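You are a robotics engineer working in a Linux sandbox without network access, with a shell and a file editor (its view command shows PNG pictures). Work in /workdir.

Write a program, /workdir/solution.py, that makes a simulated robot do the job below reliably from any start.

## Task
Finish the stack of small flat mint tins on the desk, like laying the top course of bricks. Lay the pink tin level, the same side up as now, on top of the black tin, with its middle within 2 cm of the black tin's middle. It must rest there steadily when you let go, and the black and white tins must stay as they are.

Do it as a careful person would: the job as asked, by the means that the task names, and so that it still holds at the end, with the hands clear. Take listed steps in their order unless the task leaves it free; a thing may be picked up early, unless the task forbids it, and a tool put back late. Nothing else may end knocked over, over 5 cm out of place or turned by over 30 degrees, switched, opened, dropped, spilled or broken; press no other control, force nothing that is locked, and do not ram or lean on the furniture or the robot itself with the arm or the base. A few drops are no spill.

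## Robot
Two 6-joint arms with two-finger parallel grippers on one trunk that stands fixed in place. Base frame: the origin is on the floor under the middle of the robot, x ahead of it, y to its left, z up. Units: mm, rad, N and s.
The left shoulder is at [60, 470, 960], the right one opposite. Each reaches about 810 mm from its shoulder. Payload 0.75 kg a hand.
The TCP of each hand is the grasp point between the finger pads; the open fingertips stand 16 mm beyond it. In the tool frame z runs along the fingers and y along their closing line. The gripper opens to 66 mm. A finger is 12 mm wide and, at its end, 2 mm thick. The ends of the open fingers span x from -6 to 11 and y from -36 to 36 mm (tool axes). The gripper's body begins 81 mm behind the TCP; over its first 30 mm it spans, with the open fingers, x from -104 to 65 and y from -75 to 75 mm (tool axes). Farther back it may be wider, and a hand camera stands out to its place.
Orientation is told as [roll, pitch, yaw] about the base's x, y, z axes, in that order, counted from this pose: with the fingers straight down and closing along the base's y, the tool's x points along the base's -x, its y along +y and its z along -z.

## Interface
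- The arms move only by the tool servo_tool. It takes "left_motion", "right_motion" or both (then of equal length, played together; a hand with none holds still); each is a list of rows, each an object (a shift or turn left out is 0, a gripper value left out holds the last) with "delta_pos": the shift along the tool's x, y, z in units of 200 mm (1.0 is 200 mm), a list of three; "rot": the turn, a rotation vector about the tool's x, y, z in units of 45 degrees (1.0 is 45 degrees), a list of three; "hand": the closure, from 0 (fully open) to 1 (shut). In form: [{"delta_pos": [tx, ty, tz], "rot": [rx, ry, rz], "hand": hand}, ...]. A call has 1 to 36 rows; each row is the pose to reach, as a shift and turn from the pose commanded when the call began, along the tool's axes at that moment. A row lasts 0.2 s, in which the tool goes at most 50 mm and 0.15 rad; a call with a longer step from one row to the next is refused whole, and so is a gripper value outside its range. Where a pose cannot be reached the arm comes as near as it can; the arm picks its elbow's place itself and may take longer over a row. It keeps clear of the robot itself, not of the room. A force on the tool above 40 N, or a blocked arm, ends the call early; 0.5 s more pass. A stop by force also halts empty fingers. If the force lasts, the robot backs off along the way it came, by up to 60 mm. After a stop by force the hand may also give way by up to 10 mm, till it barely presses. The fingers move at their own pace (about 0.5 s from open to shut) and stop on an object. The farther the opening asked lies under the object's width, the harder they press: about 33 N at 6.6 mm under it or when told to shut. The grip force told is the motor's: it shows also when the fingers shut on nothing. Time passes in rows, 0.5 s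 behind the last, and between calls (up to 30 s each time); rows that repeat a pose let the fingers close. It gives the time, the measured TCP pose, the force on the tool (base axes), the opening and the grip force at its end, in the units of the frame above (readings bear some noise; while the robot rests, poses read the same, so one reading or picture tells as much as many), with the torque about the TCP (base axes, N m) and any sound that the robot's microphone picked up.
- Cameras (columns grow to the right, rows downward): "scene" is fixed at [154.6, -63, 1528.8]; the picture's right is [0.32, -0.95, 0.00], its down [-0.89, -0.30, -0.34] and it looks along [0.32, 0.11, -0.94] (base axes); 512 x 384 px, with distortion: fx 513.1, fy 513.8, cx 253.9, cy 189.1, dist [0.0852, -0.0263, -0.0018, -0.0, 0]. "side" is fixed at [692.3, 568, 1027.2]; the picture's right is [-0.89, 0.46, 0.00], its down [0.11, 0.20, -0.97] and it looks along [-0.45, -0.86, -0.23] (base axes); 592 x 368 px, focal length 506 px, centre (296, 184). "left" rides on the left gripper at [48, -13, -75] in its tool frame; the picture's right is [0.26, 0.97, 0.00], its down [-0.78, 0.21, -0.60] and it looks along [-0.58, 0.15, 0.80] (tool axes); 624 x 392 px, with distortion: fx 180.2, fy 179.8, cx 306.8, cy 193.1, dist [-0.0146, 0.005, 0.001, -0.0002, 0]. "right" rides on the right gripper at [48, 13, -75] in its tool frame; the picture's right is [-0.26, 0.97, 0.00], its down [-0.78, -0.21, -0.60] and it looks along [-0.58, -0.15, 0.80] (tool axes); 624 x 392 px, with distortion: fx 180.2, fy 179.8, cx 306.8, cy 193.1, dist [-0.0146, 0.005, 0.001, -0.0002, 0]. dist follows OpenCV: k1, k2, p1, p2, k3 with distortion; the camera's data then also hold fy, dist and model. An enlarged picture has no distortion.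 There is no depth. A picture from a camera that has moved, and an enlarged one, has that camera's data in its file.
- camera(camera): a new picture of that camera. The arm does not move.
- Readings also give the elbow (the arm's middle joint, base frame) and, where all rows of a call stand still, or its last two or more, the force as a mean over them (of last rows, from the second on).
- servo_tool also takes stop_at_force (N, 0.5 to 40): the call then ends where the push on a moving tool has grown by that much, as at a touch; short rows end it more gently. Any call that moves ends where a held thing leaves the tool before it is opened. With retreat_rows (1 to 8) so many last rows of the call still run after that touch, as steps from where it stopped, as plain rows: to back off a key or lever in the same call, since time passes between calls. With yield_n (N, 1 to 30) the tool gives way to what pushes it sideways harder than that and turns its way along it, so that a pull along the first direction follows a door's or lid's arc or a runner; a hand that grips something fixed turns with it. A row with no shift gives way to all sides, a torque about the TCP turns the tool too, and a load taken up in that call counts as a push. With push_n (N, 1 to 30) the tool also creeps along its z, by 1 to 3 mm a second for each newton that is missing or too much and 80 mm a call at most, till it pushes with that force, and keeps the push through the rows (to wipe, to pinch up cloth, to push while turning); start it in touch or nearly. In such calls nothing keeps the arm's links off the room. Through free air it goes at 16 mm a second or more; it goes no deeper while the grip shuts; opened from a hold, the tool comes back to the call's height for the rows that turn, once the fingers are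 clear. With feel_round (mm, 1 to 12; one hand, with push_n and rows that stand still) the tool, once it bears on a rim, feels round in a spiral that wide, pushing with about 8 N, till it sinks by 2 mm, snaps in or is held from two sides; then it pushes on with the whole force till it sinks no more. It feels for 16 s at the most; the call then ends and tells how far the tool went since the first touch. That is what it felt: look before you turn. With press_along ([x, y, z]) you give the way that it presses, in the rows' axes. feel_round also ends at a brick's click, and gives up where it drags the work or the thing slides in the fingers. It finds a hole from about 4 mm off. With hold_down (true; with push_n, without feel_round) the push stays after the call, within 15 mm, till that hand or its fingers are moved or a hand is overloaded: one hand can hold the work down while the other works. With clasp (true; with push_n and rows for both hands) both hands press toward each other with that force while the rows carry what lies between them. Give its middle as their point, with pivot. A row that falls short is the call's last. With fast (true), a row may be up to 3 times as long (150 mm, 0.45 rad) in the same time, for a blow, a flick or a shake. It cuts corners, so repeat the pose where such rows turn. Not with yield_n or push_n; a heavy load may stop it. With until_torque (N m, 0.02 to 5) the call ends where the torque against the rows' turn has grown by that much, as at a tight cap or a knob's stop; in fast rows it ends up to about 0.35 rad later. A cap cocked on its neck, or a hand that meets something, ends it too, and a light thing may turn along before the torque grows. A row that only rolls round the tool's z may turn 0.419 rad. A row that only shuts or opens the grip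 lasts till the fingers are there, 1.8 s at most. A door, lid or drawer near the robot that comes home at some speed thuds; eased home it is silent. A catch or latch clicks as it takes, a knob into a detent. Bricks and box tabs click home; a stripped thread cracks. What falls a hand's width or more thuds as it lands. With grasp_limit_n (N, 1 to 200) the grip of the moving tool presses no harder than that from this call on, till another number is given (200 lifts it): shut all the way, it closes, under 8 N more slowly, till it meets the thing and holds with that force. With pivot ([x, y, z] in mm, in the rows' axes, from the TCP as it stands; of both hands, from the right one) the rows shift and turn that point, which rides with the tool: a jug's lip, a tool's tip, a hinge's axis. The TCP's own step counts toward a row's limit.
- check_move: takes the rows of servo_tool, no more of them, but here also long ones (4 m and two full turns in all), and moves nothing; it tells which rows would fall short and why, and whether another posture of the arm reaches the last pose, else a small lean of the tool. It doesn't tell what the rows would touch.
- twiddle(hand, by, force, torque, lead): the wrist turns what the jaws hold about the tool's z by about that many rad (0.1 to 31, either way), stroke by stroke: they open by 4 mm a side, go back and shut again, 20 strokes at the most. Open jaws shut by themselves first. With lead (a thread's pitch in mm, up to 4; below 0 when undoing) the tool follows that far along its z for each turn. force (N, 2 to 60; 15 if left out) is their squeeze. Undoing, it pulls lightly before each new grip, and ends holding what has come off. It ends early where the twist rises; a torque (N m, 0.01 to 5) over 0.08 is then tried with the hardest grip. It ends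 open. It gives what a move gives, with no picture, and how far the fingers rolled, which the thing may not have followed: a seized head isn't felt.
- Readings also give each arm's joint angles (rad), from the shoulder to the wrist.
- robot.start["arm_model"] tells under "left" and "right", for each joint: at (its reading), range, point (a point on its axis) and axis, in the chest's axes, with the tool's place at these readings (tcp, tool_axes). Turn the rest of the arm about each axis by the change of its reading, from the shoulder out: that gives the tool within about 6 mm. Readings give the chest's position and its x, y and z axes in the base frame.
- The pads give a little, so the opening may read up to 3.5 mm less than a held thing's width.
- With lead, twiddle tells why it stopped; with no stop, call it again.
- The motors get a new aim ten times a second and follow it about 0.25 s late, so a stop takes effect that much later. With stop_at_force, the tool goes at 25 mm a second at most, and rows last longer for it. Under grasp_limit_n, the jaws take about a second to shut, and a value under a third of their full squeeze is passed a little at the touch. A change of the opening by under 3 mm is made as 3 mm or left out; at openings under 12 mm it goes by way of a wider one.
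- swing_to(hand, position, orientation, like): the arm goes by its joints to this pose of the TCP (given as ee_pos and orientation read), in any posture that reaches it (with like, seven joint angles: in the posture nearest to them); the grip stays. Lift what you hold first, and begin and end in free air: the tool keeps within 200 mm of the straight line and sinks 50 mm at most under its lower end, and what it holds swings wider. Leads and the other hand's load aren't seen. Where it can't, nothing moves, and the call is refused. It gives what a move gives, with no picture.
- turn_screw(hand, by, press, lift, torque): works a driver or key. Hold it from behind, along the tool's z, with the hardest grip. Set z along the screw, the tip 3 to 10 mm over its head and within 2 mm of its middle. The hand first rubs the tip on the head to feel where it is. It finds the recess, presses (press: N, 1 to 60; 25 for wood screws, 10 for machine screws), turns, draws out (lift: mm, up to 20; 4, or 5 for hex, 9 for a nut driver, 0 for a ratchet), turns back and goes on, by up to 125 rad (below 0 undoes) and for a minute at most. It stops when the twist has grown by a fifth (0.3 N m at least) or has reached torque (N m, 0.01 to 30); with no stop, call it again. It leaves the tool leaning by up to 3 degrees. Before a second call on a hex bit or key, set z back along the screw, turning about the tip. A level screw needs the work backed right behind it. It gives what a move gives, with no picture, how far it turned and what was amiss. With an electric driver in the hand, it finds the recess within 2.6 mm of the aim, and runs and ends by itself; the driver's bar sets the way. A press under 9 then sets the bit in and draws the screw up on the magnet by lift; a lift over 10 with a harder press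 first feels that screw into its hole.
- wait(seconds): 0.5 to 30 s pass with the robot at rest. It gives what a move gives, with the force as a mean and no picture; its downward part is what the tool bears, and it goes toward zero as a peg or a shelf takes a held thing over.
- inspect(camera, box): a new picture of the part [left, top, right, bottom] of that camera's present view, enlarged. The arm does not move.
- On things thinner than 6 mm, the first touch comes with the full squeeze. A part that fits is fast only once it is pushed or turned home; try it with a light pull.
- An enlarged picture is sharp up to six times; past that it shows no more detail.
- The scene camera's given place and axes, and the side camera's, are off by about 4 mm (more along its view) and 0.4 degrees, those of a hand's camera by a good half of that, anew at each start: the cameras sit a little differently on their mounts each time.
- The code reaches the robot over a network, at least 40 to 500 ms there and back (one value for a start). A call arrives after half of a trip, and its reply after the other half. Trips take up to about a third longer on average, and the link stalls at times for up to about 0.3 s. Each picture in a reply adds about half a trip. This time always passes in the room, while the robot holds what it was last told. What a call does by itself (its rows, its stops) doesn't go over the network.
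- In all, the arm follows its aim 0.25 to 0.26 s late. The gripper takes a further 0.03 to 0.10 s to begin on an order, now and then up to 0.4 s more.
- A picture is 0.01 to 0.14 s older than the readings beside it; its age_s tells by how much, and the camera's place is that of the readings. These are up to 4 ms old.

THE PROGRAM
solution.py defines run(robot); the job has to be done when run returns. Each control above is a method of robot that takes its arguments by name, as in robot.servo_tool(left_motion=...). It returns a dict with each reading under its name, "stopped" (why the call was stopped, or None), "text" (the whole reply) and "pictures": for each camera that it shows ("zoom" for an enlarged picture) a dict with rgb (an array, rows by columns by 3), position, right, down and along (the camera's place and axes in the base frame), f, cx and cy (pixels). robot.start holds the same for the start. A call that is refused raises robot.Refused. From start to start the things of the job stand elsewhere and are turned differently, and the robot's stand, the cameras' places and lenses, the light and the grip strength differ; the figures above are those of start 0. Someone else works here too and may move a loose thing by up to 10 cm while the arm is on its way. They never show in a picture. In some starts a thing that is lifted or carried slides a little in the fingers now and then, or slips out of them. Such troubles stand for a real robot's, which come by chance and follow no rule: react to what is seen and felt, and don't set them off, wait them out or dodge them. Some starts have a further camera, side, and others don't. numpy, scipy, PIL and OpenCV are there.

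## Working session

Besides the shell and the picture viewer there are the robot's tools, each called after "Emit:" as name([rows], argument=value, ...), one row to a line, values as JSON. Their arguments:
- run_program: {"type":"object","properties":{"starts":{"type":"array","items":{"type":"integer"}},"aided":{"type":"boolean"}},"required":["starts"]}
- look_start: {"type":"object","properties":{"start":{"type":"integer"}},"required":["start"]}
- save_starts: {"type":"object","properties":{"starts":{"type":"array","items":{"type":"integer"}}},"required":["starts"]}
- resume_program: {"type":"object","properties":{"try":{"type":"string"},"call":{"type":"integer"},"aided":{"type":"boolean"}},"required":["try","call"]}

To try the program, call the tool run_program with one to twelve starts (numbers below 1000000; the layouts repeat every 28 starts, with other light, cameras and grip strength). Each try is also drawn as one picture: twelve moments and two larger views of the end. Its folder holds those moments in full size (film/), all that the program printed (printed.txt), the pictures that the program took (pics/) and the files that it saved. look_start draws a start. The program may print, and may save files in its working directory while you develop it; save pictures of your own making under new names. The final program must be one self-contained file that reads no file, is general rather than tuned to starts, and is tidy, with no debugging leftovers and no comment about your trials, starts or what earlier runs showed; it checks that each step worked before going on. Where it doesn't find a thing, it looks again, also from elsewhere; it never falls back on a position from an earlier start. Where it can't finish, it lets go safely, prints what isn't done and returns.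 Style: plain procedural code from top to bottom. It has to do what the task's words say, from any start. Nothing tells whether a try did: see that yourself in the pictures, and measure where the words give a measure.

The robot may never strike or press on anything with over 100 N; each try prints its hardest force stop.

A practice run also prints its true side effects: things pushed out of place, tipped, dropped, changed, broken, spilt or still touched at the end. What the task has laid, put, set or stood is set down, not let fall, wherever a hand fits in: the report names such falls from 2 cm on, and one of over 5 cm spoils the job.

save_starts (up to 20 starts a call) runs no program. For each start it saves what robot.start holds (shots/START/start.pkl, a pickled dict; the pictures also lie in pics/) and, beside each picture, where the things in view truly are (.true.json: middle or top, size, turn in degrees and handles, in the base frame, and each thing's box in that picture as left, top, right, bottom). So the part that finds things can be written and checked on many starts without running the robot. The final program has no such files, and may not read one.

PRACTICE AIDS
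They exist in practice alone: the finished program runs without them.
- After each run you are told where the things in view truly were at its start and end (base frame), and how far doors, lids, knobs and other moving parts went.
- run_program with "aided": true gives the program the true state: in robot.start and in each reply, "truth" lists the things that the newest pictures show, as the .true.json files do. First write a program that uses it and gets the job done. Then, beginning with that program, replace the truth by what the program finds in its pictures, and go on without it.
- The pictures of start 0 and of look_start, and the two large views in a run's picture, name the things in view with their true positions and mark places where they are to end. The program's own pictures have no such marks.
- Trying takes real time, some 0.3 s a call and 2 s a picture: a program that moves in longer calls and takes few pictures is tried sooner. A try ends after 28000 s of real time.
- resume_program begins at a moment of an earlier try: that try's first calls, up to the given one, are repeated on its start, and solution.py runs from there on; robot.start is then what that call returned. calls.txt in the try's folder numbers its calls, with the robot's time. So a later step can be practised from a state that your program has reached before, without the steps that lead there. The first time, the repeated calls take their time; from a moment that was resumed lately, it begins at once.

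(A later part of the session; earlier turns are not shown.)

View /workdir/v/a.png

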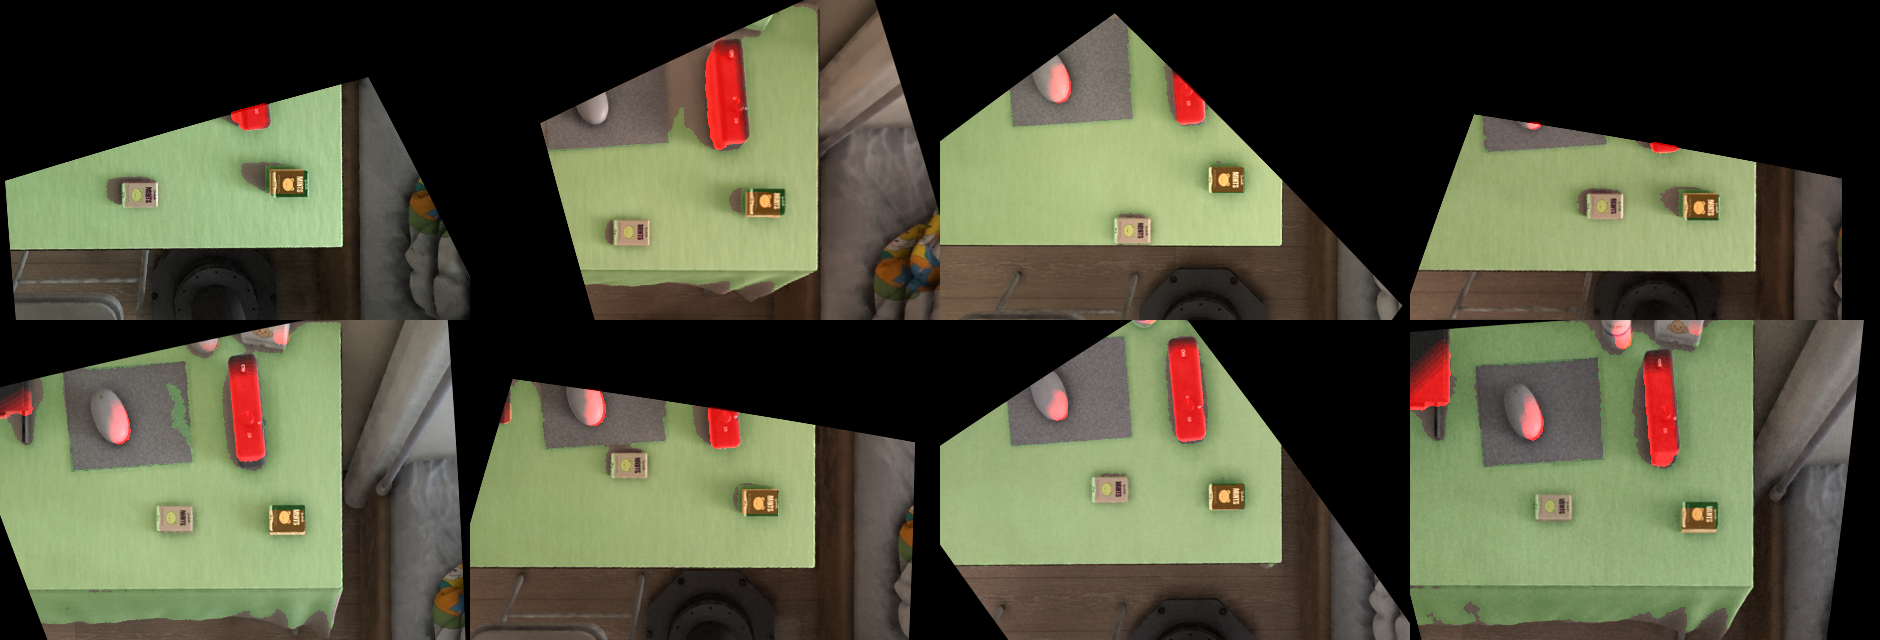

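```bash
cd /workdir && ls . dev runs && cat dev/core.py
```

```text
.:
dev
mont.py
pics
runs
shots
solution.py
start0
summ.py
v

dev:
a1.py
a2.py
camoff.pkl
core.py
e1.py
e2.py
f1.py
f2.py
f3.py
kin.py
lib0.py
lid.txt
p1.py
t1.py
t2.py
t3.py
templ.pkl
templ2.pkl
vis0.py

runs:
003_start0
004_start13
004_start18
004_start2
004_start3
004_start4
004_start5
004_start7
004_start9
"""Lay the pink mint tin on top of the black one.

The fixed camera gives the layout of the desk. The hand cameras then guide the
fingers by the print on the lids, which also shows how the hand really stands.
Poses are 4 x 4 matrices in mm. A tin's frame lies in the middle of its lid,
with x across it, y along it and z out of the lid.
"""
import cv2
import numpy as np
from numpy.linalg import inv, norm
from scipy.spatial.transform import Rotation

# ---------------------------------------------------------------- the tins
WIDTH, LENGTH, HEIGHT = 50.0, 70.0, 14.0
USUAL_DESK_HEIGHT = 730.0

# The print on both lids as ink coverage, in cells of 1 x 2 mm.
SHADES = " .:-=+*#%@"
PRINT = np.array([[SHADES.index(cell) / 9 for cell in line] for line in (
    "            -#.+-.....*+...*#*-.            ",
    "            .+=#+*+#*+##*#+#*+**.           ",
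    "             =+= ... ..... . ...            ",
    "                                            ",
    "      .###- +##+:#*.*#-=#=*####.=*#*:       ",
    "      .@@@*.@@@#-@%:@@#*@+-#@%-=@%+@%.      ",
    "      .@%%%=@%@#-@%:@@@#@+ +@# .%@#-        ",
    "      .@%+@%@+@#-@%:@@%@@+ +@# .:=%@*       ",
    "      .@%-@@%-@#-@%:@@+@@+ +@# =@#-@@.      ",
    "      .@%.#@+-@#-@%:%@:%@+ +@# .#@@%+       ",
    "       .. ..  .. .. .. ..   ..    .         ",
    "                                            ",
    "            .::.            .::.            ",
    "          :#@@%@*. ........*@@%@#:          ",
    "          #@%::#%%%@@@@@@@%%#-.#@%.         ",
    "          =%**#@@@@@@@@@@@@@@%*##=          ",
    "          :#@@@@@@@@@@@@@@@@@@@@#:          ",
    "         .#@@@@@@@@@@@@@@@@@@@@@@%.         ",
    "         -@@@@@@@@@@@@@@@@@@@@@@@@=         ",
    "         :@@@@@@@@@@@@@@@@@@@@@@@@-         ",
    "          +@@@@@@@@%*##*%@@@@@@@@*          ",
    "           =%@@@@@@@@@@@@@@@@@@%=           ",
    "            .-*%@@@@@@@@@@@@@#-.            ",
    "               .:=+*###***=-.               ",
    "                                            ",
    "                                            ",
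    "   .::.::...::...:.:..::..:.:...:.:.        ",
    "   .............:.....................      ",
    "   ..:...:....:.:.::::..:..:::......::..    ",
    "               .::------=-::.               ",
    "+===--===++*#%%@%**%**@@%%%@@@%#*++====-===+",
    "%@@@@@@@@@@@@@@@%++**+#@=#-%@@@@@@@@@@@@@@@@",
)], np.float32)
INK_OF_ROW = np.repeat([0, 1, 0, 2], [12, 13, 4, 3])
INKS = np.dstack([PRINT * (INK_OF_ROW == ink)[:, None] for ink in range(3)])
DESK_COLOUR = (150, 130, 115)
COLOURS = {  # body, letters, bear, band
    "pink": ((165, 98, 118), (42, 36, 32), (175, 135, 92), (170, 162, 146)),
    "black": ((30, 26, 25), (180, 172, 158), (180, 140, 95), (178, 170, 154)),
}

# --------------------------------------------------------------- the robot
JOINTS = [0, 1, 3, 4, 5, 6]
# How far a joint's command runs on, either way, before friction lets it move.
SLACK = np.array([0.0022, 0.020, 0.006, 0.0015, 0.0035, 0.0025])
WRIST = np.array([0.0, 0.0, -200.0])
FULL_REACH = 599.0
FINGERTIPS = np.array([4.0, 0.0, 16.0])
OPEN = 66.0
FINGERS_DOWN = np.diag([-1.0, 1.0, -1.0, 1.0])
# Straight edges of a finger's outline: two ends and the outward direction.
FINGER_EDGES = (
    ((-1.2, 0.0, 14.7), (-20.6, 5.33, -39.3), (-1, 0, 0)),
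    ((0.7, 0.0, 15.93), (5.7, 0.0, 15.93), (0, 0, 1)),
    ((9.7, 4.76, 10.7), (18.0, 21.18, -29.3), (1, 0, 0)),
)

# ---------------------------------------------------------------- the plan
MAP_CORNER, MAP_CELLS, MAP_CELL = np.array([250.0, -450.0]), (320, 470), 2.0
LEANS = np.radians([0, 10, 15, 20, 25, 30, 35])
GRIP_DEPTH = 8.0
CLEARANCE = 13.0
GOOD_ENOUGH = 12.0
ROUNDS = 14


# ================================================================ geometry
def pose(position=(0, 0, 0), turn=(0, 0, 0)):
    matrix = np.eye(4)
    matrix[:3, :3] = cv2.Rodrigues(np.array(turn, float))[0]
    matrix[:3, 3] = position
    return matrix


def transform(frame, points):
    return np.asarray(points, float) @ frame[:3, :3].T + frame[:3, 3]


def raised(frame, height):
    return pose((0, 0, height)) @ frame


def turn_between(first, second):
    return Rotation.from_matrix(first[:3, :3].T @ second[:3, :3]).as_rotvec()


def shift_between(first, second):
    return second[:3, 3] - first[:3, 3]


def blend(first, second, count):
    """The poses that lead from the first to the second in equal steps."""
    shift, turn = shift_between(first, second), turn_between(first, second)
    return [pose(shift * part) @ first @ pose(turn=turn * part)
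            for part in np.arange(1, count + 1) / count]


def yaw_of(frame):
    return np.arctan2(frame[1, 0] - frame[0, 1], frame[0, 0] + frame[1, 1])


def tilt_of(frame):
    return np.degrees(np.arccos(np.clip(frame[2, 2], -1, 1)))


def levelled(tin):
    return pose(tin[:3, 3], (0, 0, yaw_of(tin)))


def turned_like(place, tin):
    """The place, end for end if the tin then has less to turn."""
    return place if place[:3, 0] @ tin[:3, 0] >= 0 else place @ pose(turn=(0, 0, np.pi))


def lattice(xs, ys, zs):
    return np.stack(np.meshgrid(xs, ys, zs, indexing="ij"), -1).reshape(-1, 3).astype(float)


def sheet(width, length, cell):
    """Cell centres on a lid's plane, laid out like a picture of the lid."""
    x, y = np.meshgrid(np.arange(cell / 2, width, cell) - width / 2,
                       length / 2 - np.arange(cell / 2, length, cell))
    return np.dstack([x, y, np.zeros_like(x)])


def tin_points(margin=0.0, depths=(HEIGHT,)):
    return lattice(np.linspace(-1, 1, 9) * (WIDTH / 2 + margin),
                   np.linspace(-1, 1, 11) * (LENGTH / 2 + margin), -np.array(depths))


def hand_points(gap):
    """Points on the fingers, the rail, the rear bracket and the camera."""
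    parts = [lattice(np.linspace(-35, 35, 5), np.linspace(-75, 75, 11), [-81]),
             lattice(np.linspace(-104, -60, 4), np.linspace(-25, 25, 4), [-90]),
             lattice([45, 68], np.linspace(-25, 25, 4), [-67])]
    for back in np.arange(0, 90, 3.0):
        taper = min(back, 62)
        outer = gap / 2 + 3 + 0.41 * taper
        parts.append(lattice(np.linspace(-1 - 0.35 * taper, 9 + 0.35 * taper, 5),
                             [-outer, -gap / 2, gap / 2, outer], [FINGERTIPS[2] - back]))
    return np.vstack(parts)


OPEN_HAND, SHUT_HAND = hand_points(OPEN), hand_points(0.0)


# ================================================================ pictures
def view_of(picture, frame=None):
    """The picture together with the pose of its camera."""
    if frame is None:
        axes = np.column_stack([picture["right"], picture["down"], picture["along"]])
        frame = pose(picture["position"], Rotation.from_matrix(axes).as_rotvec())
    return dict(picture, frame=frame, rgb=np.asarray(picture["rgb"], np.float32))


def project(view, points):
    local = transform(inv(view["frame"]), points)
    depth = np.maximum(local[..., 2], 1.0)
    x, y = np.clip(local[..., 0] / depth, -2, 2), np.clip(local[..., 1] / depth, -1.5, 1.5)
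    if "dist" in view:
        k1, k2, p1, p2, k3 = view["dist"]
        r2 = x * x + y * y
        bulge = 1 + r2 * (k1 + r2 * (k2 + r2 * k3))
        bulge = np.maximum(bulge, 0.7)
        x, y = (x * bulge + 2 * p1 * x * y + p2 * (r2 + 2 * x * x),
                y * bulge + 2 * p2 * x * y + p1 * (r2 + 2 * y * y))
    return np.stack([view["cx"] + view["f"] * x, view["cy"] + view.get("fy", view["f"]) * y], -1)


def sample(image, pixels):
    return cv2.remap(image, pixels.astype(np.float32), None, cv2.INTER_LINEAR)


def blur(image, sigma_x, sigma_y=None):
    return cv2.GaussianBlur(image, (0, 0), sigma_x, sigmaY=sigma_y or sigma_x)


def enlarge(robot, camera, view, points):
    """A new, enlarged picture of the points, or None if they are out of view."""
    pixels = project(view, points)
    size = view["rgb"].shape[1::-1]
    low, high = np.clip(pixels.min(0), 0, size), np.clip(pixels.max(0), 0, size)
    if min(high - low) < 20:
        return None
    box = [int(value) for value in (*low, *high)]
    return robot.inspect(camera=camera, box=box)["pictures"]["zoom"]


def search_lid(view, kind, plane, size, angles, count):
    """The poses on a plane where the picture looks most like that lid."""
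    def features(rgb):
        mix = np.float32([[0.33, 2, 0], [0.33, -2, 2], [0.33, 0, -2]])
        return blur(cv2.resize(rgb, None, fx=0.5, fy=0.5, interpolation=cv2.INTER_AREA) @ mix, 0.8)

    body, *inks = np.float32(COLOURS[kind])
    lid = np.full((84, 84, 3), DESK_COLOUR, np.float32)
    lid[7:77, 17:67] = body
    lid[10:74, 20:64] += np.repeat(INKS, 2, axis=0) @ (inks - body)
    lid[72:77, 17:67] = inks[2]
    flat = features(sample(view["rgb"], project(view, transform(plane, sheet(*size, 1.0)))))
    scores = np.array([
        cv2.matchTemplate(flat, features(cv2.warpAffine(
            lid, cv2.getRotationMatrix2D((41.5, 41.5), float(angle), 1), (84, 84),
            borderMode=cv2.BORDER_REPLICATE)), cv2.TM_CCOEFF_NORMED) for angle in angles])
    found = []
    for _ in range(count):
        index, row, column = np.unravel_index(np.argmax(scores), scores.shape)
        if scores[index, row, column] < 0.3:
            break
        position = (2 * column + 42 - size[0] / 2, size[1] / 2 - 2 * row - 42, 0)
        found.append(plane @ pose(position, (0, 0, np.radians(angles[index]))))
        scores[:, max(row - 12, 0):row + 13, max(column - 12, 0):column + 13] = -1
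    return found


def fit_lid(view, kind, guess, may_tilt):
    """Align the print with the picture. Gives the tin's pose and a match from 0 to 1."""
    points = sheet(44, 64, 0.5)
    ramps = cv2.resize(points[..., :2] / 30, PRINT.shape[::-1], interpolation=cv2.INTER_AREA)

    def cells(tin, sigma):
        flat = sample(view["rgb"], project(view, transform(tin, points)))
        flat = cv2.resize(flat, PRINT.shape[::-1], interpolation=cv2.INTER_AREA)
        return blur(flat, sigma, sigma / 2).reshape(-1, 3).astype(float)

    def nudged(tin, step):
        ray = shift_between(view["frame"], tin)
        return pose(ray * step[3] / 30) @ tin @ pose((*step[:2], 0), step[[4, 5, 2]] / 25)

    tin = guess
    most = 6 if may_tilt else 4
    for sigma, free in ((3.0, 3), (2.0, 4), (1.4, most), (0.9, most)):
        basis = np.dstack([np.ones_like(PRINT), blur(INKS, sigma, sigma / 2), ramps]).reshape(-1, 6)
        weight = np.ones((len(basis), 1))
        for _ in range(12):
            seen = cells(tin, sigma)
            for _ in range(2):
                colours = np.linalg.lstsq(basis * weight, seen * weight, rcond=None)[0]
                miss = norm(seen - basis @ colours, axis=1, keepdims=True)
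                weight = 1 / np.hypot(1, miss / (3 * np.median(miss) + 1))
            span = np.linalg.qr(basis * weight)[0]

            def unexplained(values):
                values = (values - values.mean(0)) * weight
                return (values - span @ (span.T @ values)).ravel() / (values.std() + 1)

            error = unexplained(seen)
            slopes = np.column_stack([(unexplained(cells(nudged(tin, 0.2 * axis), sigma)) - error) / 0.2
                                      for axis in np.eye(6)[:free]])
            step = np.pad(-np.linalg.lstsq(slopes, error, rcond=None)[0], (0, 6 - free))
            tin = nudged(tin, step / max(1, np.abs(step).max() / 2.5))
            if np.abs(step).max() < 0.03 * sigma:
                break
    body, letters = colours[0], colours[1]
    right_colours = {"pink": letters.sum() < 0 and body[0] > 1.15 * body[1],
                     "black": letters.sum() > 0}[kind]
    match = 1 - ((miss * weight) ** 2).sum() / ((((seen - seen.mean(0)) * weight) ** 2).sum() + 1e-6)
    return tin, match if right_colours and norm(letters) > 20 else 0.0


def find_lid(view, kind, guess, may_tilt):
    """The tin's pose near a guess, or None if its lid does not show there."""
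    for start in search_lid(view, kind, guess, (160, 160), range(-18, 19, 6), 1) + [guess]:
        tin, match = fit_lid(view, kind, start, may_tilt)
        if match > 0.85:
            return tin
    return None


def fit_camera_mount(view, gap):
    """The hand camera's true pose in the tool frame, from the outline of the fingers."""
    points, along, outward = [], [], []
    for side in ([1, -1, 1], [1, 1, 1]):
        for first, last, out in FINGER_EDGES:
            line = np.linspace(first, last, 6 + int(norm(np.subtract(last, first)) / 3))
            points += list((line + (0, gap / 2, 0)) * side)
            along += [np.subtract(last, first) * side / 100] * len(line)
            outward += [out] * len(line)
    points = np.array(points)
    grey = blur(view["rgb"].mean(2), 0.8)
    spread = np.array([3, 3, 3, 0.004, 0.004, 0.004])

    def outline(error, where=points):
        error = error * spread
        return project(dict(view, frame=view["frame"] @ pose(error[:3], error[3:])), where)

    error = np.zeros(6)
    for window in view["f"] * np.array([0.07, 0.04, 0.02, 0.012]):
        pixels = outline(error)
        normals = (outline(error, points + along) - pixels)[:, ::-1] * (-1, 1)
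        normals /= norm(normals, axis=1, keepdims=True)
        normals *= np.sign(((outline(error, points + outward) - pixels) * normals).sum(1, keepdims=True))
        probes = pixels[:, None] + np.arange(-window, window, 0.25)[:, None] * normals[:, None]
        inside = sample(grey, probes - normals[:, None])
        rise = sample(grey, probes + normals[:, None]) - inside
        best = np.arange(len(points)), np.argmax(rise / np.sqrt(inside + 20), axis=1)
        edges = probes[best]
        seen = (rise[best] > 5) & (edges > 4).all(1) & (edges < np.subtract(grey.shape[::-1], 5)).all(1)
        for _ in range(8):
            miss = ((outline(error) - edges) * normals).sum(1)
            slopes = np.column_stack([(((outline(error + 0.01 * axis) - edges) * normals).sum(1) - miss) / 0.01
                                      for axis in np.eye(6)])
            weighted = slopes.T * seen / (1 + (6 * miss / window) ** 2)
            error -= np.linalg.solve(weighted @ slopes + np.eye(6), weighted @ miss + error)
    if np.mean(seen & (np.abs(miss) < 0.8)) < 0.55:
        return None
    error *= spread
    return view["frame"] @ pose(error[:3], error[3:])


def map_desk(view, black):
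    """Where the desk is bare, and how high the things on it may stand."""
    def disc(size):
        return cv2.getStructuringElement(cv2.MORPH_ELLIPSE, (size, size))

    level = black[2, 3] - 2 * HEIGHT
    rgb = blur(view["rgb"], 1.2) + 1
    around = sample(rgb, project(view, transform(black, sheet(150, 150, 5.0))))
< truncated lines 381-513 >
...if not follow(robot, arm, path[1:]):
            return False
        if count <= 34:
            return True
    return False


def settle(robot, arm, goal, step=10.0, tolerance=2.0):
    """Move, and correct until the readings agree. False if the tool is not there."""
    for _ in range(4):
        if not move(robot, arm, goal, step):
            return False
        if norm(shift_between(tool_of(arm), goal)) < tolerance:
            return True
    return norm(shift_between(tool_of(arm), goal)) < tolerance + 3


def set_fingers(robot, arm, closure):
    for _ in range(3):
        before = arm["gap"]
        command(robot, arm, [arm["joints"] + arm["lead"]] * 4, closure)
        if min(abs(arm["gap"] - before), abs(arm["gap"] - OPEN * (1 - closure))) < 1:
            return


def holds_tin(arm):
    return WIDTH - 6 < arm["gap"] < WIDTH + 5


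def touch_down(robot, arm, depth):
    """Sink by the shoulder alone, which drags nothing sideways, until the hand is borne."""
    heights = [tool_of(arm)[2, 3]]
    while heights[0] - heights[-1] < depth and len(heights) < 20:
        if not follow(robot, arm, [arm["joints"] + (0, 0.005, 0, 0, 0, 0)]):
            return False
        heights.append(tool_of(arm)[2, 3])
        if len(heights) > 3 and heights[-3] - heights[-1] < 1.5:
            return True
    return False


def ease_off(robot, arm):
    """Take the push off the shoulder, within its slack, so that the hand stays put."""
    lead = arm["lead"] * (1, -0.3, 1, 1, 1, 1)
    command(robot, arm, [arm["joints"] + lead] * 2)
    arm["lead"] = arm["lead"] * (1, 0.3, 1, 1, 1, 1)


def park(robot, arm, position=(300, 400, 1000)):
    """Rise clear of everything on the desk, then draw back out of the camera's view."""
    goal = pose(np.multiply(position, (1, arm["side"], 1))) @ FINGERS_DOWN
    for _ in range(3):
        tool = tool_of(arm)
        if norm(shift_between(tool, goal)) < 25:
            break
        rise = USUAL_DESK_HEIGHT + 150 - tool[2, 3]
        if rise < 10 or move(robot, arm, raised(tool, rise), 12.0):
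            move(robot, arm, goal)
    if arm["gap"] < OPEN - 2:
        set_fingers(robot, arm, 0.0)


# ================================================================= looking
def look(robot, arm, kind, guess):
    """A tin's pose as the hand camera sees it, or None if it is not near the guess."""
    tool = tool_of(arm)
    guess = inv(tool) @ guess
    region = transform(guess, tin_points(22, (0,)))
    calibrate = not arm["calibrated"] and arm["gap"] > OPEN - 2
    if calibrate:
        region = np.vstack([region, lattice([-10, 12], [-42, 42], [-20, 16])])
    picture = enlarge(robot, arm["name"], arm["lens"], region)
    if picture is None:
        return None
    if calibrate:
        mount = fit_camera_mount(view_of(picture, arm["lens"]["frame"]), arm["gap"])
        if mount is not None:
            arm["lens"]["frame"], arm["calibrated"] = mount, True
    tin = find_lid(view_of(picture, arm["lens"]["frame"]), kind, guess, True)
    return None if tin is None else tool @ tin


def sight(robot, arm, kind, expected, tolerance):
    """Look at a tin whose turn is known, and learn from it how the hand is really turned.

    Gives the tin's pose, or None if it is no longer where it was expected.
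    """
    seen = look(robot, arm, kind, expected)
    if seen is None or norm(turn_between(seen, expected)) > np.radians(17):
        return None
    in_tool = inv(tool_of(arm)) @ seen
    reading = forward(arm, arm["joints"])[0]
    skew = pose(turn=turn_between(reading, expected @ inv(in_tool)))
    tin = reading @ skew @ in_tool
    if norm(shift_between(expected, tin)[:2]) > tolerance:
        return None
    arm["skew"] = skew
    return tin


def locate(robot, camera, view, kind):
    """Search a whole picture for a tin and confirm it in an enlarged one."""
    plane = pose((560, 20, USUAL_DESK_HEIGHT + 1.5 * HEIGHT))
    for guess in search_lid(view, kind, plane, (620, 920), range(0, 360, 10), 3):
        picture = enlarge(robot, camera, view, transform(guess, tin_points(25, (0,))))
        tin = None if picture is None else find_lid(view_of(picture, view["frame"]), kind, guess, False)
        if tin is not None:
            return tin
    return None


def survey(robot, arms, black):
    for arm in arms:
        park(robot, arm)
    view = view_of(robot.camera(camera="scene")["pictures"]["scene"])
    pink = locate(robot, "scene", view, "pink")
    if pink is None:
        return None
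    if black is None or norm(shift_between(pink, black)[:2]) > 50:
        black = locate(robot, "scene", view, "black")
    if black is None:
        return None
    # The distance along the view is the least certain; the tin lies on the desk or on the stack.
    lid = black[2, 3] + (HEIGHT if pink[2, 3] > black[2, 3] else -HEIGHT)
    ray = shift_between(view["frame"], pink)
    pink = pose(ray * (lid - pink[2, 3]) / ray[2]) @ pink
    return pink, black, map_desk(view, black)


# ================================================================ planning
def map_cells(points):
    cells = np.int32(np.round((points[:, :2] - MAP_CORNER) / MAP_CELL))
    return tuple(np.clip(cells, 0, np.subtract(MAP_CELLS, 1)).T)


def is_clear(desk, points, margin=4):
    return (points[:, 2] >= desk["level"] + desk["heights"][margin][map_cells(points)] - 0.5).all()


def is_bare(desk, tin, margin):
    return desk["bare"][map_cells(transform(tin, tin_points(margin)))].all()


def grip_pose(lean, end, depth=GRIP_DEPTH):
    """The tool in a tin's frame: closing across it, leaning toward one end, camera uppermost."""
    return (pose((0, 0, -depth), (0, 0, end * np.pi / 2)) @ FINGERS_DOWN
            @ pose(turn=(0, lean, 0)) @ pose(-FINGERTIPS))


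GRIPS = [(((lean - LEANS[2]) / 0.3) ** 2, grip_pose(lean, end)) for lean in LEANS for end in (-1, 1)]


def strain(arm, tool, spare=0.0):
    """A cost that grows as the arm is stretched; infinite where it cannot take the pose."""
    reach = transform(tool, WRIST) - arm["pivots"][1]
    roll = np.arctan2(-tool[0, 1], tool[1, 1]) - np.arctan2(reach[1], reach[0])
    if abs(roll) > 2.75 or not 280 < norm(reach) < FULL_REACH - 10 - spare:
        return np.inf
    return (max(norm(reach) - 550, 0) / 22) ** 2


def best_grip(arm, places, desk, margin=4):
    """The easiest grip that serves at all these places of the tin, and its cost."""
    costs = [cost + sum(strain(arm, place @ grip, margin - 4) for place in places) for cost, grip in GRIPS]
    for index in np.argsort(costs):
        grip = GRIPS[index][1]
        if np.isfinite(costs[index]) and all(
                is_clear(desk, transform(place @ grip, OPEN_HAND), margin) for place in places):
            return grip, costs[index]
    return None, np.inf


def plan_direct(arms, pink, top, desk):
    """The arm and grip that take the tin straight to the stack, or None."""
    options = [(arm, *best_grip(arm, [pink, top], desk)) for arm in arms]
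    arm, grip, _ = min(options, key=lambda option: option[2])
    return None if grip is None else (arm, grip)


def plan_relay(arms, pink, top, desk):
    """An arm, a grip and a bare spot from which the tin can go on to the stack, or None."""
    givers = [arm for arm in arms if best_grip(arm, [pink], desk)[0] is not None]
    takers = [arm for arm in arms if best_grip(arm, [top], desk)[0] is not None]
    best, lowest = None, np.inf
    for offset in lattice(np.arange(-200, 201, 16), np.arange(-320, 321, 16), [-2 * HEIGHT]):
        spot = pose(offset) @ top
        if not (givers and takers and is_bare(desk, spot, 25)
                and is_clear(desk, transform(spot, tin_points(15)), 10)):
            continue
        onward = norm(offset) / 40 + min(best_grip(arm, [spot, top], desk, 10)[1] for arm in takers)
        for arm in givers if onward < lowest else ():
            grip, cost = best_grip(arm, [pink, spot], desk)
            if cost + onward < lowest:
                best, lowest = (arm, grip, spot), cost + onward
    return best


def plan_slide(arms, pink, desk):
    """An arm, its pose on the lid and the nearest spot where the tin can be gripped, or None."""
    steps = np.arange(-150, 151, 6)
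    for offset in sorted(lattice(steps, steps, [0]), key=norm)[1:]:
        spot = pose(offset) @ pink
        way = [pink] + blend(pink, spot, 6)
        if not (all(is_clear(desk, transform(tin, tin_points(-1)), 0) for tin in way[1:])
                and any(best_grip(arm, [spot], desk, 10)[0] is not None for arm in arms)):
            continue
        for lean in LEANS[1:]:
            for arm in arms:
                for yaw in np.radians([90, 105, 75, 45, 0, -30, -45]) * arm["side"]:
                    outward = pink[:3, 3] - arm["pivots"][1]
                    axis = np.cross(outward, (0, 0, 1))
                    tool = (pose(pink[:3, 3], lean * axis / norm(axis)) @ pose(turn=(0, 0, yaw))
                            @ FINGERS_DOWN @ pose(-FINGERTIPS))
                    press = inv(pink) @ tool
                    if all(np.isfinite(strain(arm, tin @ press, 15))
                           and is_clear(desk, transform(tin @ press, SHUT_HAND)) for tin in way):
                        return arm, press, spot
    return None


def plan_route(tin, goal, grip, desk):
    """Waypoints that carry the tin low over the desk, round or else over what is in the way."""
    body = np.vstack([tin_points(), transform(grip, OPEN_HAND)])
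    dx, dy, _ = shift_between(tin, goal)
    for corners in ([], [pose((dx, 0, 0)) @ tin], [pose((0, dy, 0)) @ tin]):
        legs = zip([tin] + corners, corners + [goal])
        if all(is_clear(desk, transform(waypoint, body)) for leg in legs for waypoint in blend(*leg, 20)):
            return corners + [goal]
    for rise in (2 * HEIGHT, 60, 90):
        if all(is_clear(desk, transform(raised(waypoint, rise - 10), body)) for waypoint in blend(tin, goal, 20)):
            break
    return [raised(tin, rise), raised(goal, rise), goal]


# ================================================================= actions
def approach(robot, arm, pink, grip):
    """Bring the open hand over the tin, looking as it sinks. Gives the tin's pose or None."""
    if not move(robot, arm, raised(pink @ grip, 140)):
        return None
    for height, tolerance in ((75, 26), (35, 9)):
        if not move(robot, arm, raised(pink @ grip, height), 12.0):
            return None
        pink = sight(robot, arm, "pink", pink, tolerance)
        if pink is None:
            return None
    return pink


def pick(robot, arm, pink, grip):
    """Grip the pink tin across its width. Gives its pose as this arm measures it, or None."""
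    pink = approach(robot, arm, pink, grip)
    for height in (GRIP_DEPTH + 11, 0):
        for _ in range(5):
            if pink is None or not move(robot, arm, raised(pink @ grip, height), 5.0):
                return None
            pink = sight(robot, arm, "pink", pink, 7)
            if pink is None:
                return None
            tips = transform(inv(pink) @ tool_of(arm), FINGERTIPS) + (0, 0, GRIP_DEPTH - height)
            if (np.abs(tips) < (2.0, 3.5, 4.0 if height else 1.5)).all():
                break
        else:
            if (np.abs(tips) > (4, 8, 6 if height else 3)).any():
                return None
    set_fingers(robot, arm, 1.0)
    return pink if holds_tin(arm) else None


def check_hold(robot, arm, grip):
    """The grip as it now is, or None if the tin has left the fingers."""
    tin = look(robot, arm, "pink", tool_of(arm) @ inv(grip)) if holds_tin(arm) else None
    return None if tin is None else inv(tin) @ tool_of(arm)


def carry(robot, arm, grip, waypoints):
    """Take the held tin through these poses. Gives the grip at the end, or None."""
    for waypoint in waypoints:
        if grip is None or not settle(robot, arm, waypoint @ grip, tolerance=3.0):
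            return None
        grip = check_hold(robot, arm, grip)
    return grip


def let_go(robot, arm):
    ease_off(robot, arm)
    set_fingers(robot, arm, 0.0)
    move(robot, arm, raised(tool_of(arm), 30), 5.0)


def put_down(robot, arm, grip, place):
    """Lower the held tin until it is borne, and let go."""
    grip = carry(robot, arm, grip, [raised(place, CLEARANCE)])
    if grip is None or not settle(robot, arm, raised(place, 4) @ grip, 3.0) or not touch_down(robot, arm, 16):
        return False
    check_hold(robot, arm, grip)
    let_go(robot, arm)
    return True


def transfer(robot, arm, grip, pink, place, desk, black=None):
    """Pick the pink tin up and lay it on a place: on the desk or, if given, on the black tin."""
    stop = raised(place, CLEARANCE)
    if black is not None:  # From here the hand camera sees the black lid past the held tin.
        stop = stop @ pose((0, np.sign(grip[1, 0]) * (LENGTH + 14), 0))
    lifted = raised(pink, max(stop[2, 3] - pink[2, 3], CLEARANCE))
    route = [lifted] + plan_route(lifted, stop, grip, desk)
    seen = pick(robot, arm, pink, grip)
    if seen is None:
        return False
    to_arm = pose(shift_between(pink, seen))
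    grip = carry(robot, arm, grip, [to_arm @ waypoint for waypoint in route])
    if grip is None:
        return False
    if black is not None:
        seen = sight(robot, arm, "black", to_arm @ black, 25)
        if seen is None:
            return False
        to_arm = pose(shift_between(black, seen))
    return put_down(robot, arm, grip, to_arm @ place)


def slide(robot, arm, press, pink, spot):
    """Draw the tin over the desk with the shut fingertips resting on its lid."""
    offset = shift_between(pink, spot)
    pink = approach(robot, arm, pink, press)
    if pink is None:
        return False
    set_fingers(robot, arm, 1.0)
    if not settle(robot, arm, raised(pink @ press, 7), 5.0) or not touch_down(robot, arm, 14):
        return False
    return move(robot, arm, pose(offset) @ tool_of(arm), 3.0)


def run(robot):
    arms = [new_arm(robot, "left"), new_arm(robot, "right")]
    black = None
    for _ in range(ROUNDS):
        found = survey(robot, arms, black)
        if found is None:
            break
        pink, black, desk = found
        top = turned_like(raised(black, HEIGHT), pink)
        if norm(shift_between(pink, top)) < GOOD_ENOUGH:
            print("Done: the pink tin lies on the black tin.")
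            return
        if plan := plan_direct(arms, pink, top, desk):
            arm, grip = plan
            transfer(robot, arm, grip, pink, top, desk, black)
        elif plan := plan_relay(arms, pink, top, desk):
            arm, grip, spot = plan
            transfer(robot, arm, grip, pink, spot, desk)
        elif plan := plan_slide(arms, pink, desk):
            arm, press, spot = plan
            slide(robot, arm, press, pink, spot)
        else:
            break
        if holds_tin(arm):
            touch_down(robot, arm, 60)
            let_go(robot, arm)
    print("Not done: the pink tin is not on the black tin.")
```

```bash
cd /workdir && cat dev/t3.py && echo ------- && cat dev/p1.py && echo ------ && cat dev/vis0.py && cat mont.py
```

```text
exec(open('dev/lib0.py').read()); exec(open('dev/vis0.py').read())
res=pickle.load(open('dev/templ2.pkl','rb'))
def resamp(A,G,ox,oy,s,rot):
    P=G@Ro.from_euler('z',rot).as_matrix().T*s+[ox,oy,0]
    return sample(A,np.stack([(P[...,0]+40)*4-.5,(50-P[...,1])*4-.5],-1))
G=grid(44,64,4)
B=resamp(res['black'][0],G,-0.04,0.0,0.989,0.006)
red=B[...,0]; lo=np.percentile(red,20); hi=np.percentile(red,93)
cov=cv2.resize(np.clip((red-lo)/(hi-lo),0,1),(44,32),interpolation=cv2.INTER_AREA)
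SH=' .:-=+*#%@'
txt='\n'.join('    "'+''.join(SH[int(round(v*9))] for v in row)+'",' for row in cov)
print(txt); open('dev/lid.txt','w').write(txt+'\n')
-------
exec(open('dev/core.py').read())
import pickle,glob,json,time
np.set_printoptions(precision=2,suppress=True,linewidth=200)
res=pickle.load(open('dev/templ2.pkl','rb')); R180=pose(turn=(0,0,np.pi))
for n in('pink','black'):
    E=[]
    for c,p,R,p0,f in res[n][2]:
        v=view_of(c); t=time.time(); g=pose(p0)@R180; s=search_lid(v,n,g,(160,160),range(-18,19,6),1)[0]; T,m=fit_lid(v,n,s,True)
        H=np.eye(4);H[:3,:3]=R;H[:3,3]=p
        E.append([*shift_between(H,T),norm(T[:3,3]-c['position'])/norm(p-c['position'])*100,*np.degrees(turn_between(H,T)),m,time.time()-t])
    print(n,np.mean(E,0),np.std(E,0),np.min(E,0)[-2])
X=pickle.load(open('dev/camoff.pkl','rb')); ims=[]
for f in sorted(glob.glob('runs/004_start*/log.pkl')):
    L=pickle.load(open(f,'rb')); D=dict(L); v=view_of(D['scene']['pictures']['scene'])
    tins=dict(zip(('pink','black'),[np.array(t['centre'])+[0,0,7] for t in D['scene']['truth'] if t['name']=='mint tin'])); o=[]
    for n in tins:
        g=search_lid(v,n,pose((560,20,751)),(620,920),range(0,360,10),3)[0]; z=view_of(D['scene '+n]['pictures']['zoom'])
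        T=find_lid(z,n,g,False); T6,m=fit_lid(z,n,T,True); o+=[T[:3,3]-tins[n],round(tilt_of(T6),1),round(m,3)]
    last=None
    for t,r in L:
        if 'left_ee_pos' in r: last=r
        if t in('left pink','right black'):
            h=t.split()[0]; tool=pose(last[h+'_ee_pos'],Rotation.from_euler('xyz',last[h+'_orientation']).as_rotvec())@FINGERS_DOWN
            z=view_of(r['pictures']['zoom']); z['frame']=inv(tool)@z['frame']; M=fit_camera_mount(z,66)
            o.append(None if M is None else round(float(norm(M[:3,3]-z['frame'][:3,3]-X[(f,h)][:3]-[-.3,0,.7])),2))
    print(f[9:-8],*o)
    d=map_desk(v,T); ground=lattice(*(c+MAP_CELL*np.arange(k) for c,k in zip(MAP_CORNER,MAP_CELLS)),[d['level']]).reshape(*MAP_CELLS,3)
    im=sample(v['rgb'],project(v,ground)); im[...,1]+=d['bare']*40; im[...,0]+=d['heights'][0]*2.5; ims.append(np.clip(im,0,255)[::-1,::-1,::-1])
cv2.imwrite('v/a.png',np.vstack([np.hstack(ims[:4]),np.hstack(ims[4:])]).astype(np.uint8))
------
from scipy.optimize import least_squares
def project(c,P):
    d=(np.asarray(P,float)-c['position'])@np.array([c['right'],c['down'],c['along']]).T
    z=np.maximum(d[...,2],1); x,y=d[...,0]/z,d[...,1]/z
    if 'dist' in c:
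        k1,k2,p1,p2,k3=c['dist']; r2=x*x+y*y; k=1+r2*(k1+r2*(k2+r2*k3))
        x,y=x*k+2*p1*x*y+p2*(r2+2*x*x),y*k+p1*(r2+2*y*y)+2*p2*x*y
    return np.stack([c['cx']+c['f']*x,c['cy']+c.get('fy',c['f'])*y],-1)
def grid(w,h,res):
    xs=(np.arange(int(w*res))+.5)/res-w/2; ys=h/2-(np.arange(int(h*res))+.5)/res
    X,Y=np.meshgrid(xs,ys); return np.stack([X,Y,0*X],-1)
from scipy.ndimage import map_coordinates
def sample(img,uv):
    return np.stack([map_coordinates(img[...,k].astype(np.float32),[uv[...,1],uv[...,0]],order=1,mode='nearest') for k in range(3)],-1)
def rect(c,p,R,G): return sample(c['rgb'],project(c,p+G@R.T))
def fit_hi(c,p,R,T,G,dof,sig=(6,3,1.2)):
    res=1/(G[0,1,0]-G[0,0,0])
    for s in sig:
        B=cv2.GaussianBlur(T,(0,0),s).reshape(-1,T.shape[2])
        B=np.c_[B,np.ones(len(B)),G.reshape(-1,3)[:,:2]]
        Q,_=np.linalg.qr(B)
        def f(x):
            y=np.zeros(6); y[dof]=x
            I=cv2.GaussianBlur(rect(c,p+y[:3],Ro.from_rotvec(y[3:]/50).as_matrix()@R,G),(0,0),s).reshape(-1,3).astype(float)
            I=I-I.mean(0); return ((I-Q@(Q.T@I))/I.std()).ravel()[::7]
        x=np.zeros(len(dof))
        for it in range(8):
            r=f(x); J=np.array([(f(x+0.05*e)-r)/0.05 for e in np.eye(len(dof))]).T
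            d=-np.linalg.lstsq(J,r,rcond=None)[0]; x+=d*min(1,3/np.abs(d).max())
            if np.abs(d).max()<0.01: break
        y=np.zeros(6); y[dof]=x; p=p+y[:3]; R=Ro.from_rotvec(y[3:]/50).as_matrix()@R
    return p,R,f(x*0).std()
import sys,cv2,numpy as np
out=sys.argv[1]; cols=int(sys.argv[2]); fs=sys.argv[3:]
ims=[cv2.imread(f) for f in fs]
h=max(i.shape[0] for i in ims); w=max(i.shape[1] for i in ims)
rows=(len(ims)+cols-1)//cols
M=np.zeros((rows*h,cols*w,3),np.uint8)
for k,(i,f) in enumerate(zip(ims,fs)):
    r,c=divmod(k,cols); M[r*h:r*h+i.shape[0],c*w:c*w+i.shape[1]]=i
    cv2.putText(M,f[-34:],(c*w+3,r*h+12),0,0.45,(0,255,0),1)
cv2.imwrite(out,M)
```

```bash
cd /workdir && sed -n 305,450p dev/core.py
```

```text
    error = np.zeros(6)
    for window in view["f"] * np.array([0.07, 0.04, 0.02, 0.012]):
        pixels = outline(error)
        normals = (outline(error, points + along) - pixels)[:, ::-1] * (-1, 1)
        normals /= norm(normals, axis=1, keepdims=True)
        normals *= np.sign(((outline(error, points + outward) - pixels) * normals).sum(1, keepdims=True))
        probes = pixels[:, None] + np.arange(-window, window, 0.25)[:, None] * normals[:, None]
        inside = sample(grey, probes - normals[:, None])
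        rise = sample(grey, probes + normals[:, None]) - inside
        best = np.arange(len(points)), np.argmax(rise / np.sqrt(inside + 20), axis=1)
        edges = probes[best]
        seen = (rise[best] > 5) & (edges > 4).all(1) & (edges < np.subtract(grey.shape[::-1], 5)).all(1)
        for _ in range(8):
            miss = ((outline(error) - edges) * normals).sum(1)
            slopes = np.column_stack([(((outline(error + 0.01 * axis) - edges) * normals).sum(1) - miss) / 0.01
                                      for axis in np.eye(6)])
            weighted = slopes.T * seen / (1 + (6 * miss / window) ** 2)
            error -= np.linalg.solve(weighted @ slopes + np.eye(6), weighted @ miss + error)
    if np.mean(seen & (np.abs(miss) < 0.8)) < 0.55:
        return None
    error *= spread
    return view["frame"] @ pose(error[:3], error[3:])


def map_desk(view, black):
    """Where the desk is bare, and how high the things on it may stand."""
    def disc(size):
        return cv2.getStructuringElement(cv2.MORPH_ELLIPSE, (size, size))

    level = black[2, 3] - 2 * HEIGHT
    rgb = blur(view["rgb"], 1.2) + 1
    around = sample(rgb, project(view, transform(black, sheet(150, 150, 5.0))))
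    ratio = rgb / np.median(around.reshape(-1, 3), axis=0)
    bright = ratio.mean(2)
    grey = (ratio[..., 2] - ratio[..., 0]) / bright > 0.1
    desk_like = cv2.morphologyEx(np.uint8(~grey & (bright > 0.68)), cv2.MORPH_OPEN, disc(5))
    labels = cv2.connectedComponents(desk_like)[1]
    stack = np.zeros_like(desk_like)
    corners = project(view, transform(black, tin_points(7, (0, 2 * HEIGHT))))
    cv2.fillConvexPoly(stack, cv2.convexHull(np.int32(corners.round())), 1)
    beside = labels[(cv2.dilate(stack, disc(31)) & desk_like) > 0]
    desk = np.uint8(labels == np.argmax(np.bincount(beside, minlength=2)[1:]) + 1) | stack
    top = cv2.fillConvexPoly(np.zeros_like(desk), cv2.convexHull(cv2.findNonZero(desk)), 1)
    # Dark and whitish things stand up; mid grey is the flat mouse mat or a shadow.
    things = np.uint8((bright < np.where(grey, 0.52, 0.36)) | grey & (bright > 0.98)) & top & (1 - stack)
    things = cv2.morphologyEx(things, cv2.MORPH_CLOSE, disc(3))
    things = cv2.morphologyEx(cv2.morphologyEx(things, cv2.MORPH_OPEN, disc(9)), cv2.MORPH_CLOSE, disc(13))

    ground = lattice(*(corner + MAP_CELL * np.arange(count) for corner, count in zip(MAP_CORNER, MAP_CELLS)),
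                     [level]).reshape(*MAP_CELLS, 3)
    covered = [sample(things, project(view, ground + (0, 0, height))) for height in range(5, 65, 10)]
    heights = np.float32(13 * np.cumprod(covered, axis=0).sum(0))
    heights = cv2.dilate(heights, disc(5))
    on_stack = (np.abs(transform(inv(black), ground)[..., :2]) < (WIDTH / 2, LENGTH / 2)).all(2)
    heights[on_stack] = np.maximum(heights[on_stack], 2 * HEIGHT)
    return {"level": level, "bare": sample(desk, project(view, ground)) > 0,
            "heights": {margin: cv2.dilate(heights, disc(margin + 1)) for margin in (0, 4, 10)}}


# ==================================================================== arms
def new_arm(robot, name):
    start = robot.start
    model = start["arm_model"][name]
    chest = np.array(start["chest position"])
    axes = np.array(model["axis"])[JOINTS]
    tool = pose(start[name + "_ee_pos"],
                Rotation.from_euler("xyz", start[name + "_orientation"]).as_rotvec()) @ FINGERS_DOWN
    lens = view_of(start["pictures"].get(name) or robot.camera(camera=name)["pictures"][name])
    arm = {
        "name": name,
        "side": 1 if name == "left" else -1,
        "axes": axes / norm(axes, axis=1, keepdims=True),
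        "pivots": np.array(model["point"])[JOINTS] + chest,
        "zero": np.array(model["at"])[JOINTS],
        "home": pose(model["tcp"] + chest, Rotation.from_matrix(np.transpose(model["tool_axes"])).as_rotvec()),
        "lead": SLACK * (0, 1, 0, 0, 0, 0),  # where each command stands within its slack
        "skew": np.eye(4),  # how the hand is really turned against its readings
        "lens": dict(lens, frame=inv(tool) @ lens["frame"]),
        "calibrated": False,
    }
    take_readings(arm, start)
    return arm


def take_readings(arm, reply):
    arm["joints"] = np.array(reply[arm["name"] + "_joint angles"])[JOINTS]
    arm["gap"] = reply[arm["name"] + "_finger_gap"]


def forward(arm, joints):
    """The tool's pose at these joint angles, and its Jacobian."""
    frame, axes, pivots = np.eye(4), [], []
    for axis, pivot, angle in zip(arm["axes"], arm["pivots"], joints - arm["zero"]):
        axes.append(frame[:3, :3] @ axis)
        pivots.append(transform(frame, pivot))
        frame = frame @ pose(pivot, axis * angle) @ pose(-pivot)
    tool = frame @ arm["home"]
    return tool, np.hstack([np.cross(axes, tool[:3, 3] - pivots), axes]).T


def inverse(arm, goal, joints):
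    """Joint angles for a pose. At the end of its reach the hand leans to get there."""
    shoulder = arm["pivots"][1]
    for _ in range(200):
        wrist = transform(goal, WRIST)
        if norm(wrist - shoulder) <= FULL_REACH:
            break
        axis = goal[:3, :3].T @ np.cross(wrist - goal[:3, 3], shoulder - goal[:3, 3])
        goal = goal @ pose(FINGERTIPS, 0.003 * axis / norm(axis)) @ pose(-FINGERTIPS)
    scale = np.repeat([1.0, 200.0], 3)
    for _ in range(30):
        tool, jacobian = forward(arm, joints)
        error = scale * np.r_[shift_between(tool, goal), tool[:3, :3] @ turn_between(tool, goal)]
        if norm(error) < 0.02:
            break
        jacobian = scale[:, None] * jacobian
        step = np.linalg.solve(jacobian.T @ jacobian + 25 * np.eye(6), jacobian.T @ error)
        joints = joints + step / max(1, np.abs(step).max() / 0.2)
    return joints


def tool_of(arm):
    return forward(arm, arm["joints"])[0] @ arm["skew"]


def command(robot, arm, aims, closure=None):
    """Send the arm through these joint commands. False if it was stopped."""
    origin = forward(arm, arm["joints"] + arm["lead"])[0]
    rows = []
    for aim in aims:
        tool = forward(arm, aim)[0]
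        rows.append({"delta_pos": ((inv(origin) @ tool)[:3, 3] / 200).tolist(),
                     "rot": (turn_between(origin, tool) / (np.pi / 4)).tolist()})
        if closure is not None:
            rows[-1]["hand"] = closure
    reply = robot.servo_tool(**{arm["name"] + "_motion": rows})
    take_readings(arm, reply)
    return not reply["stopped"]


def follow(robot, arm, path):
    """Go through joint angles, taking up each joint's slack where it changes direction."""
    aims, joints, lead = [], arm["joints"], arm["lead"]
    for following in path:
        change = following - joints
```

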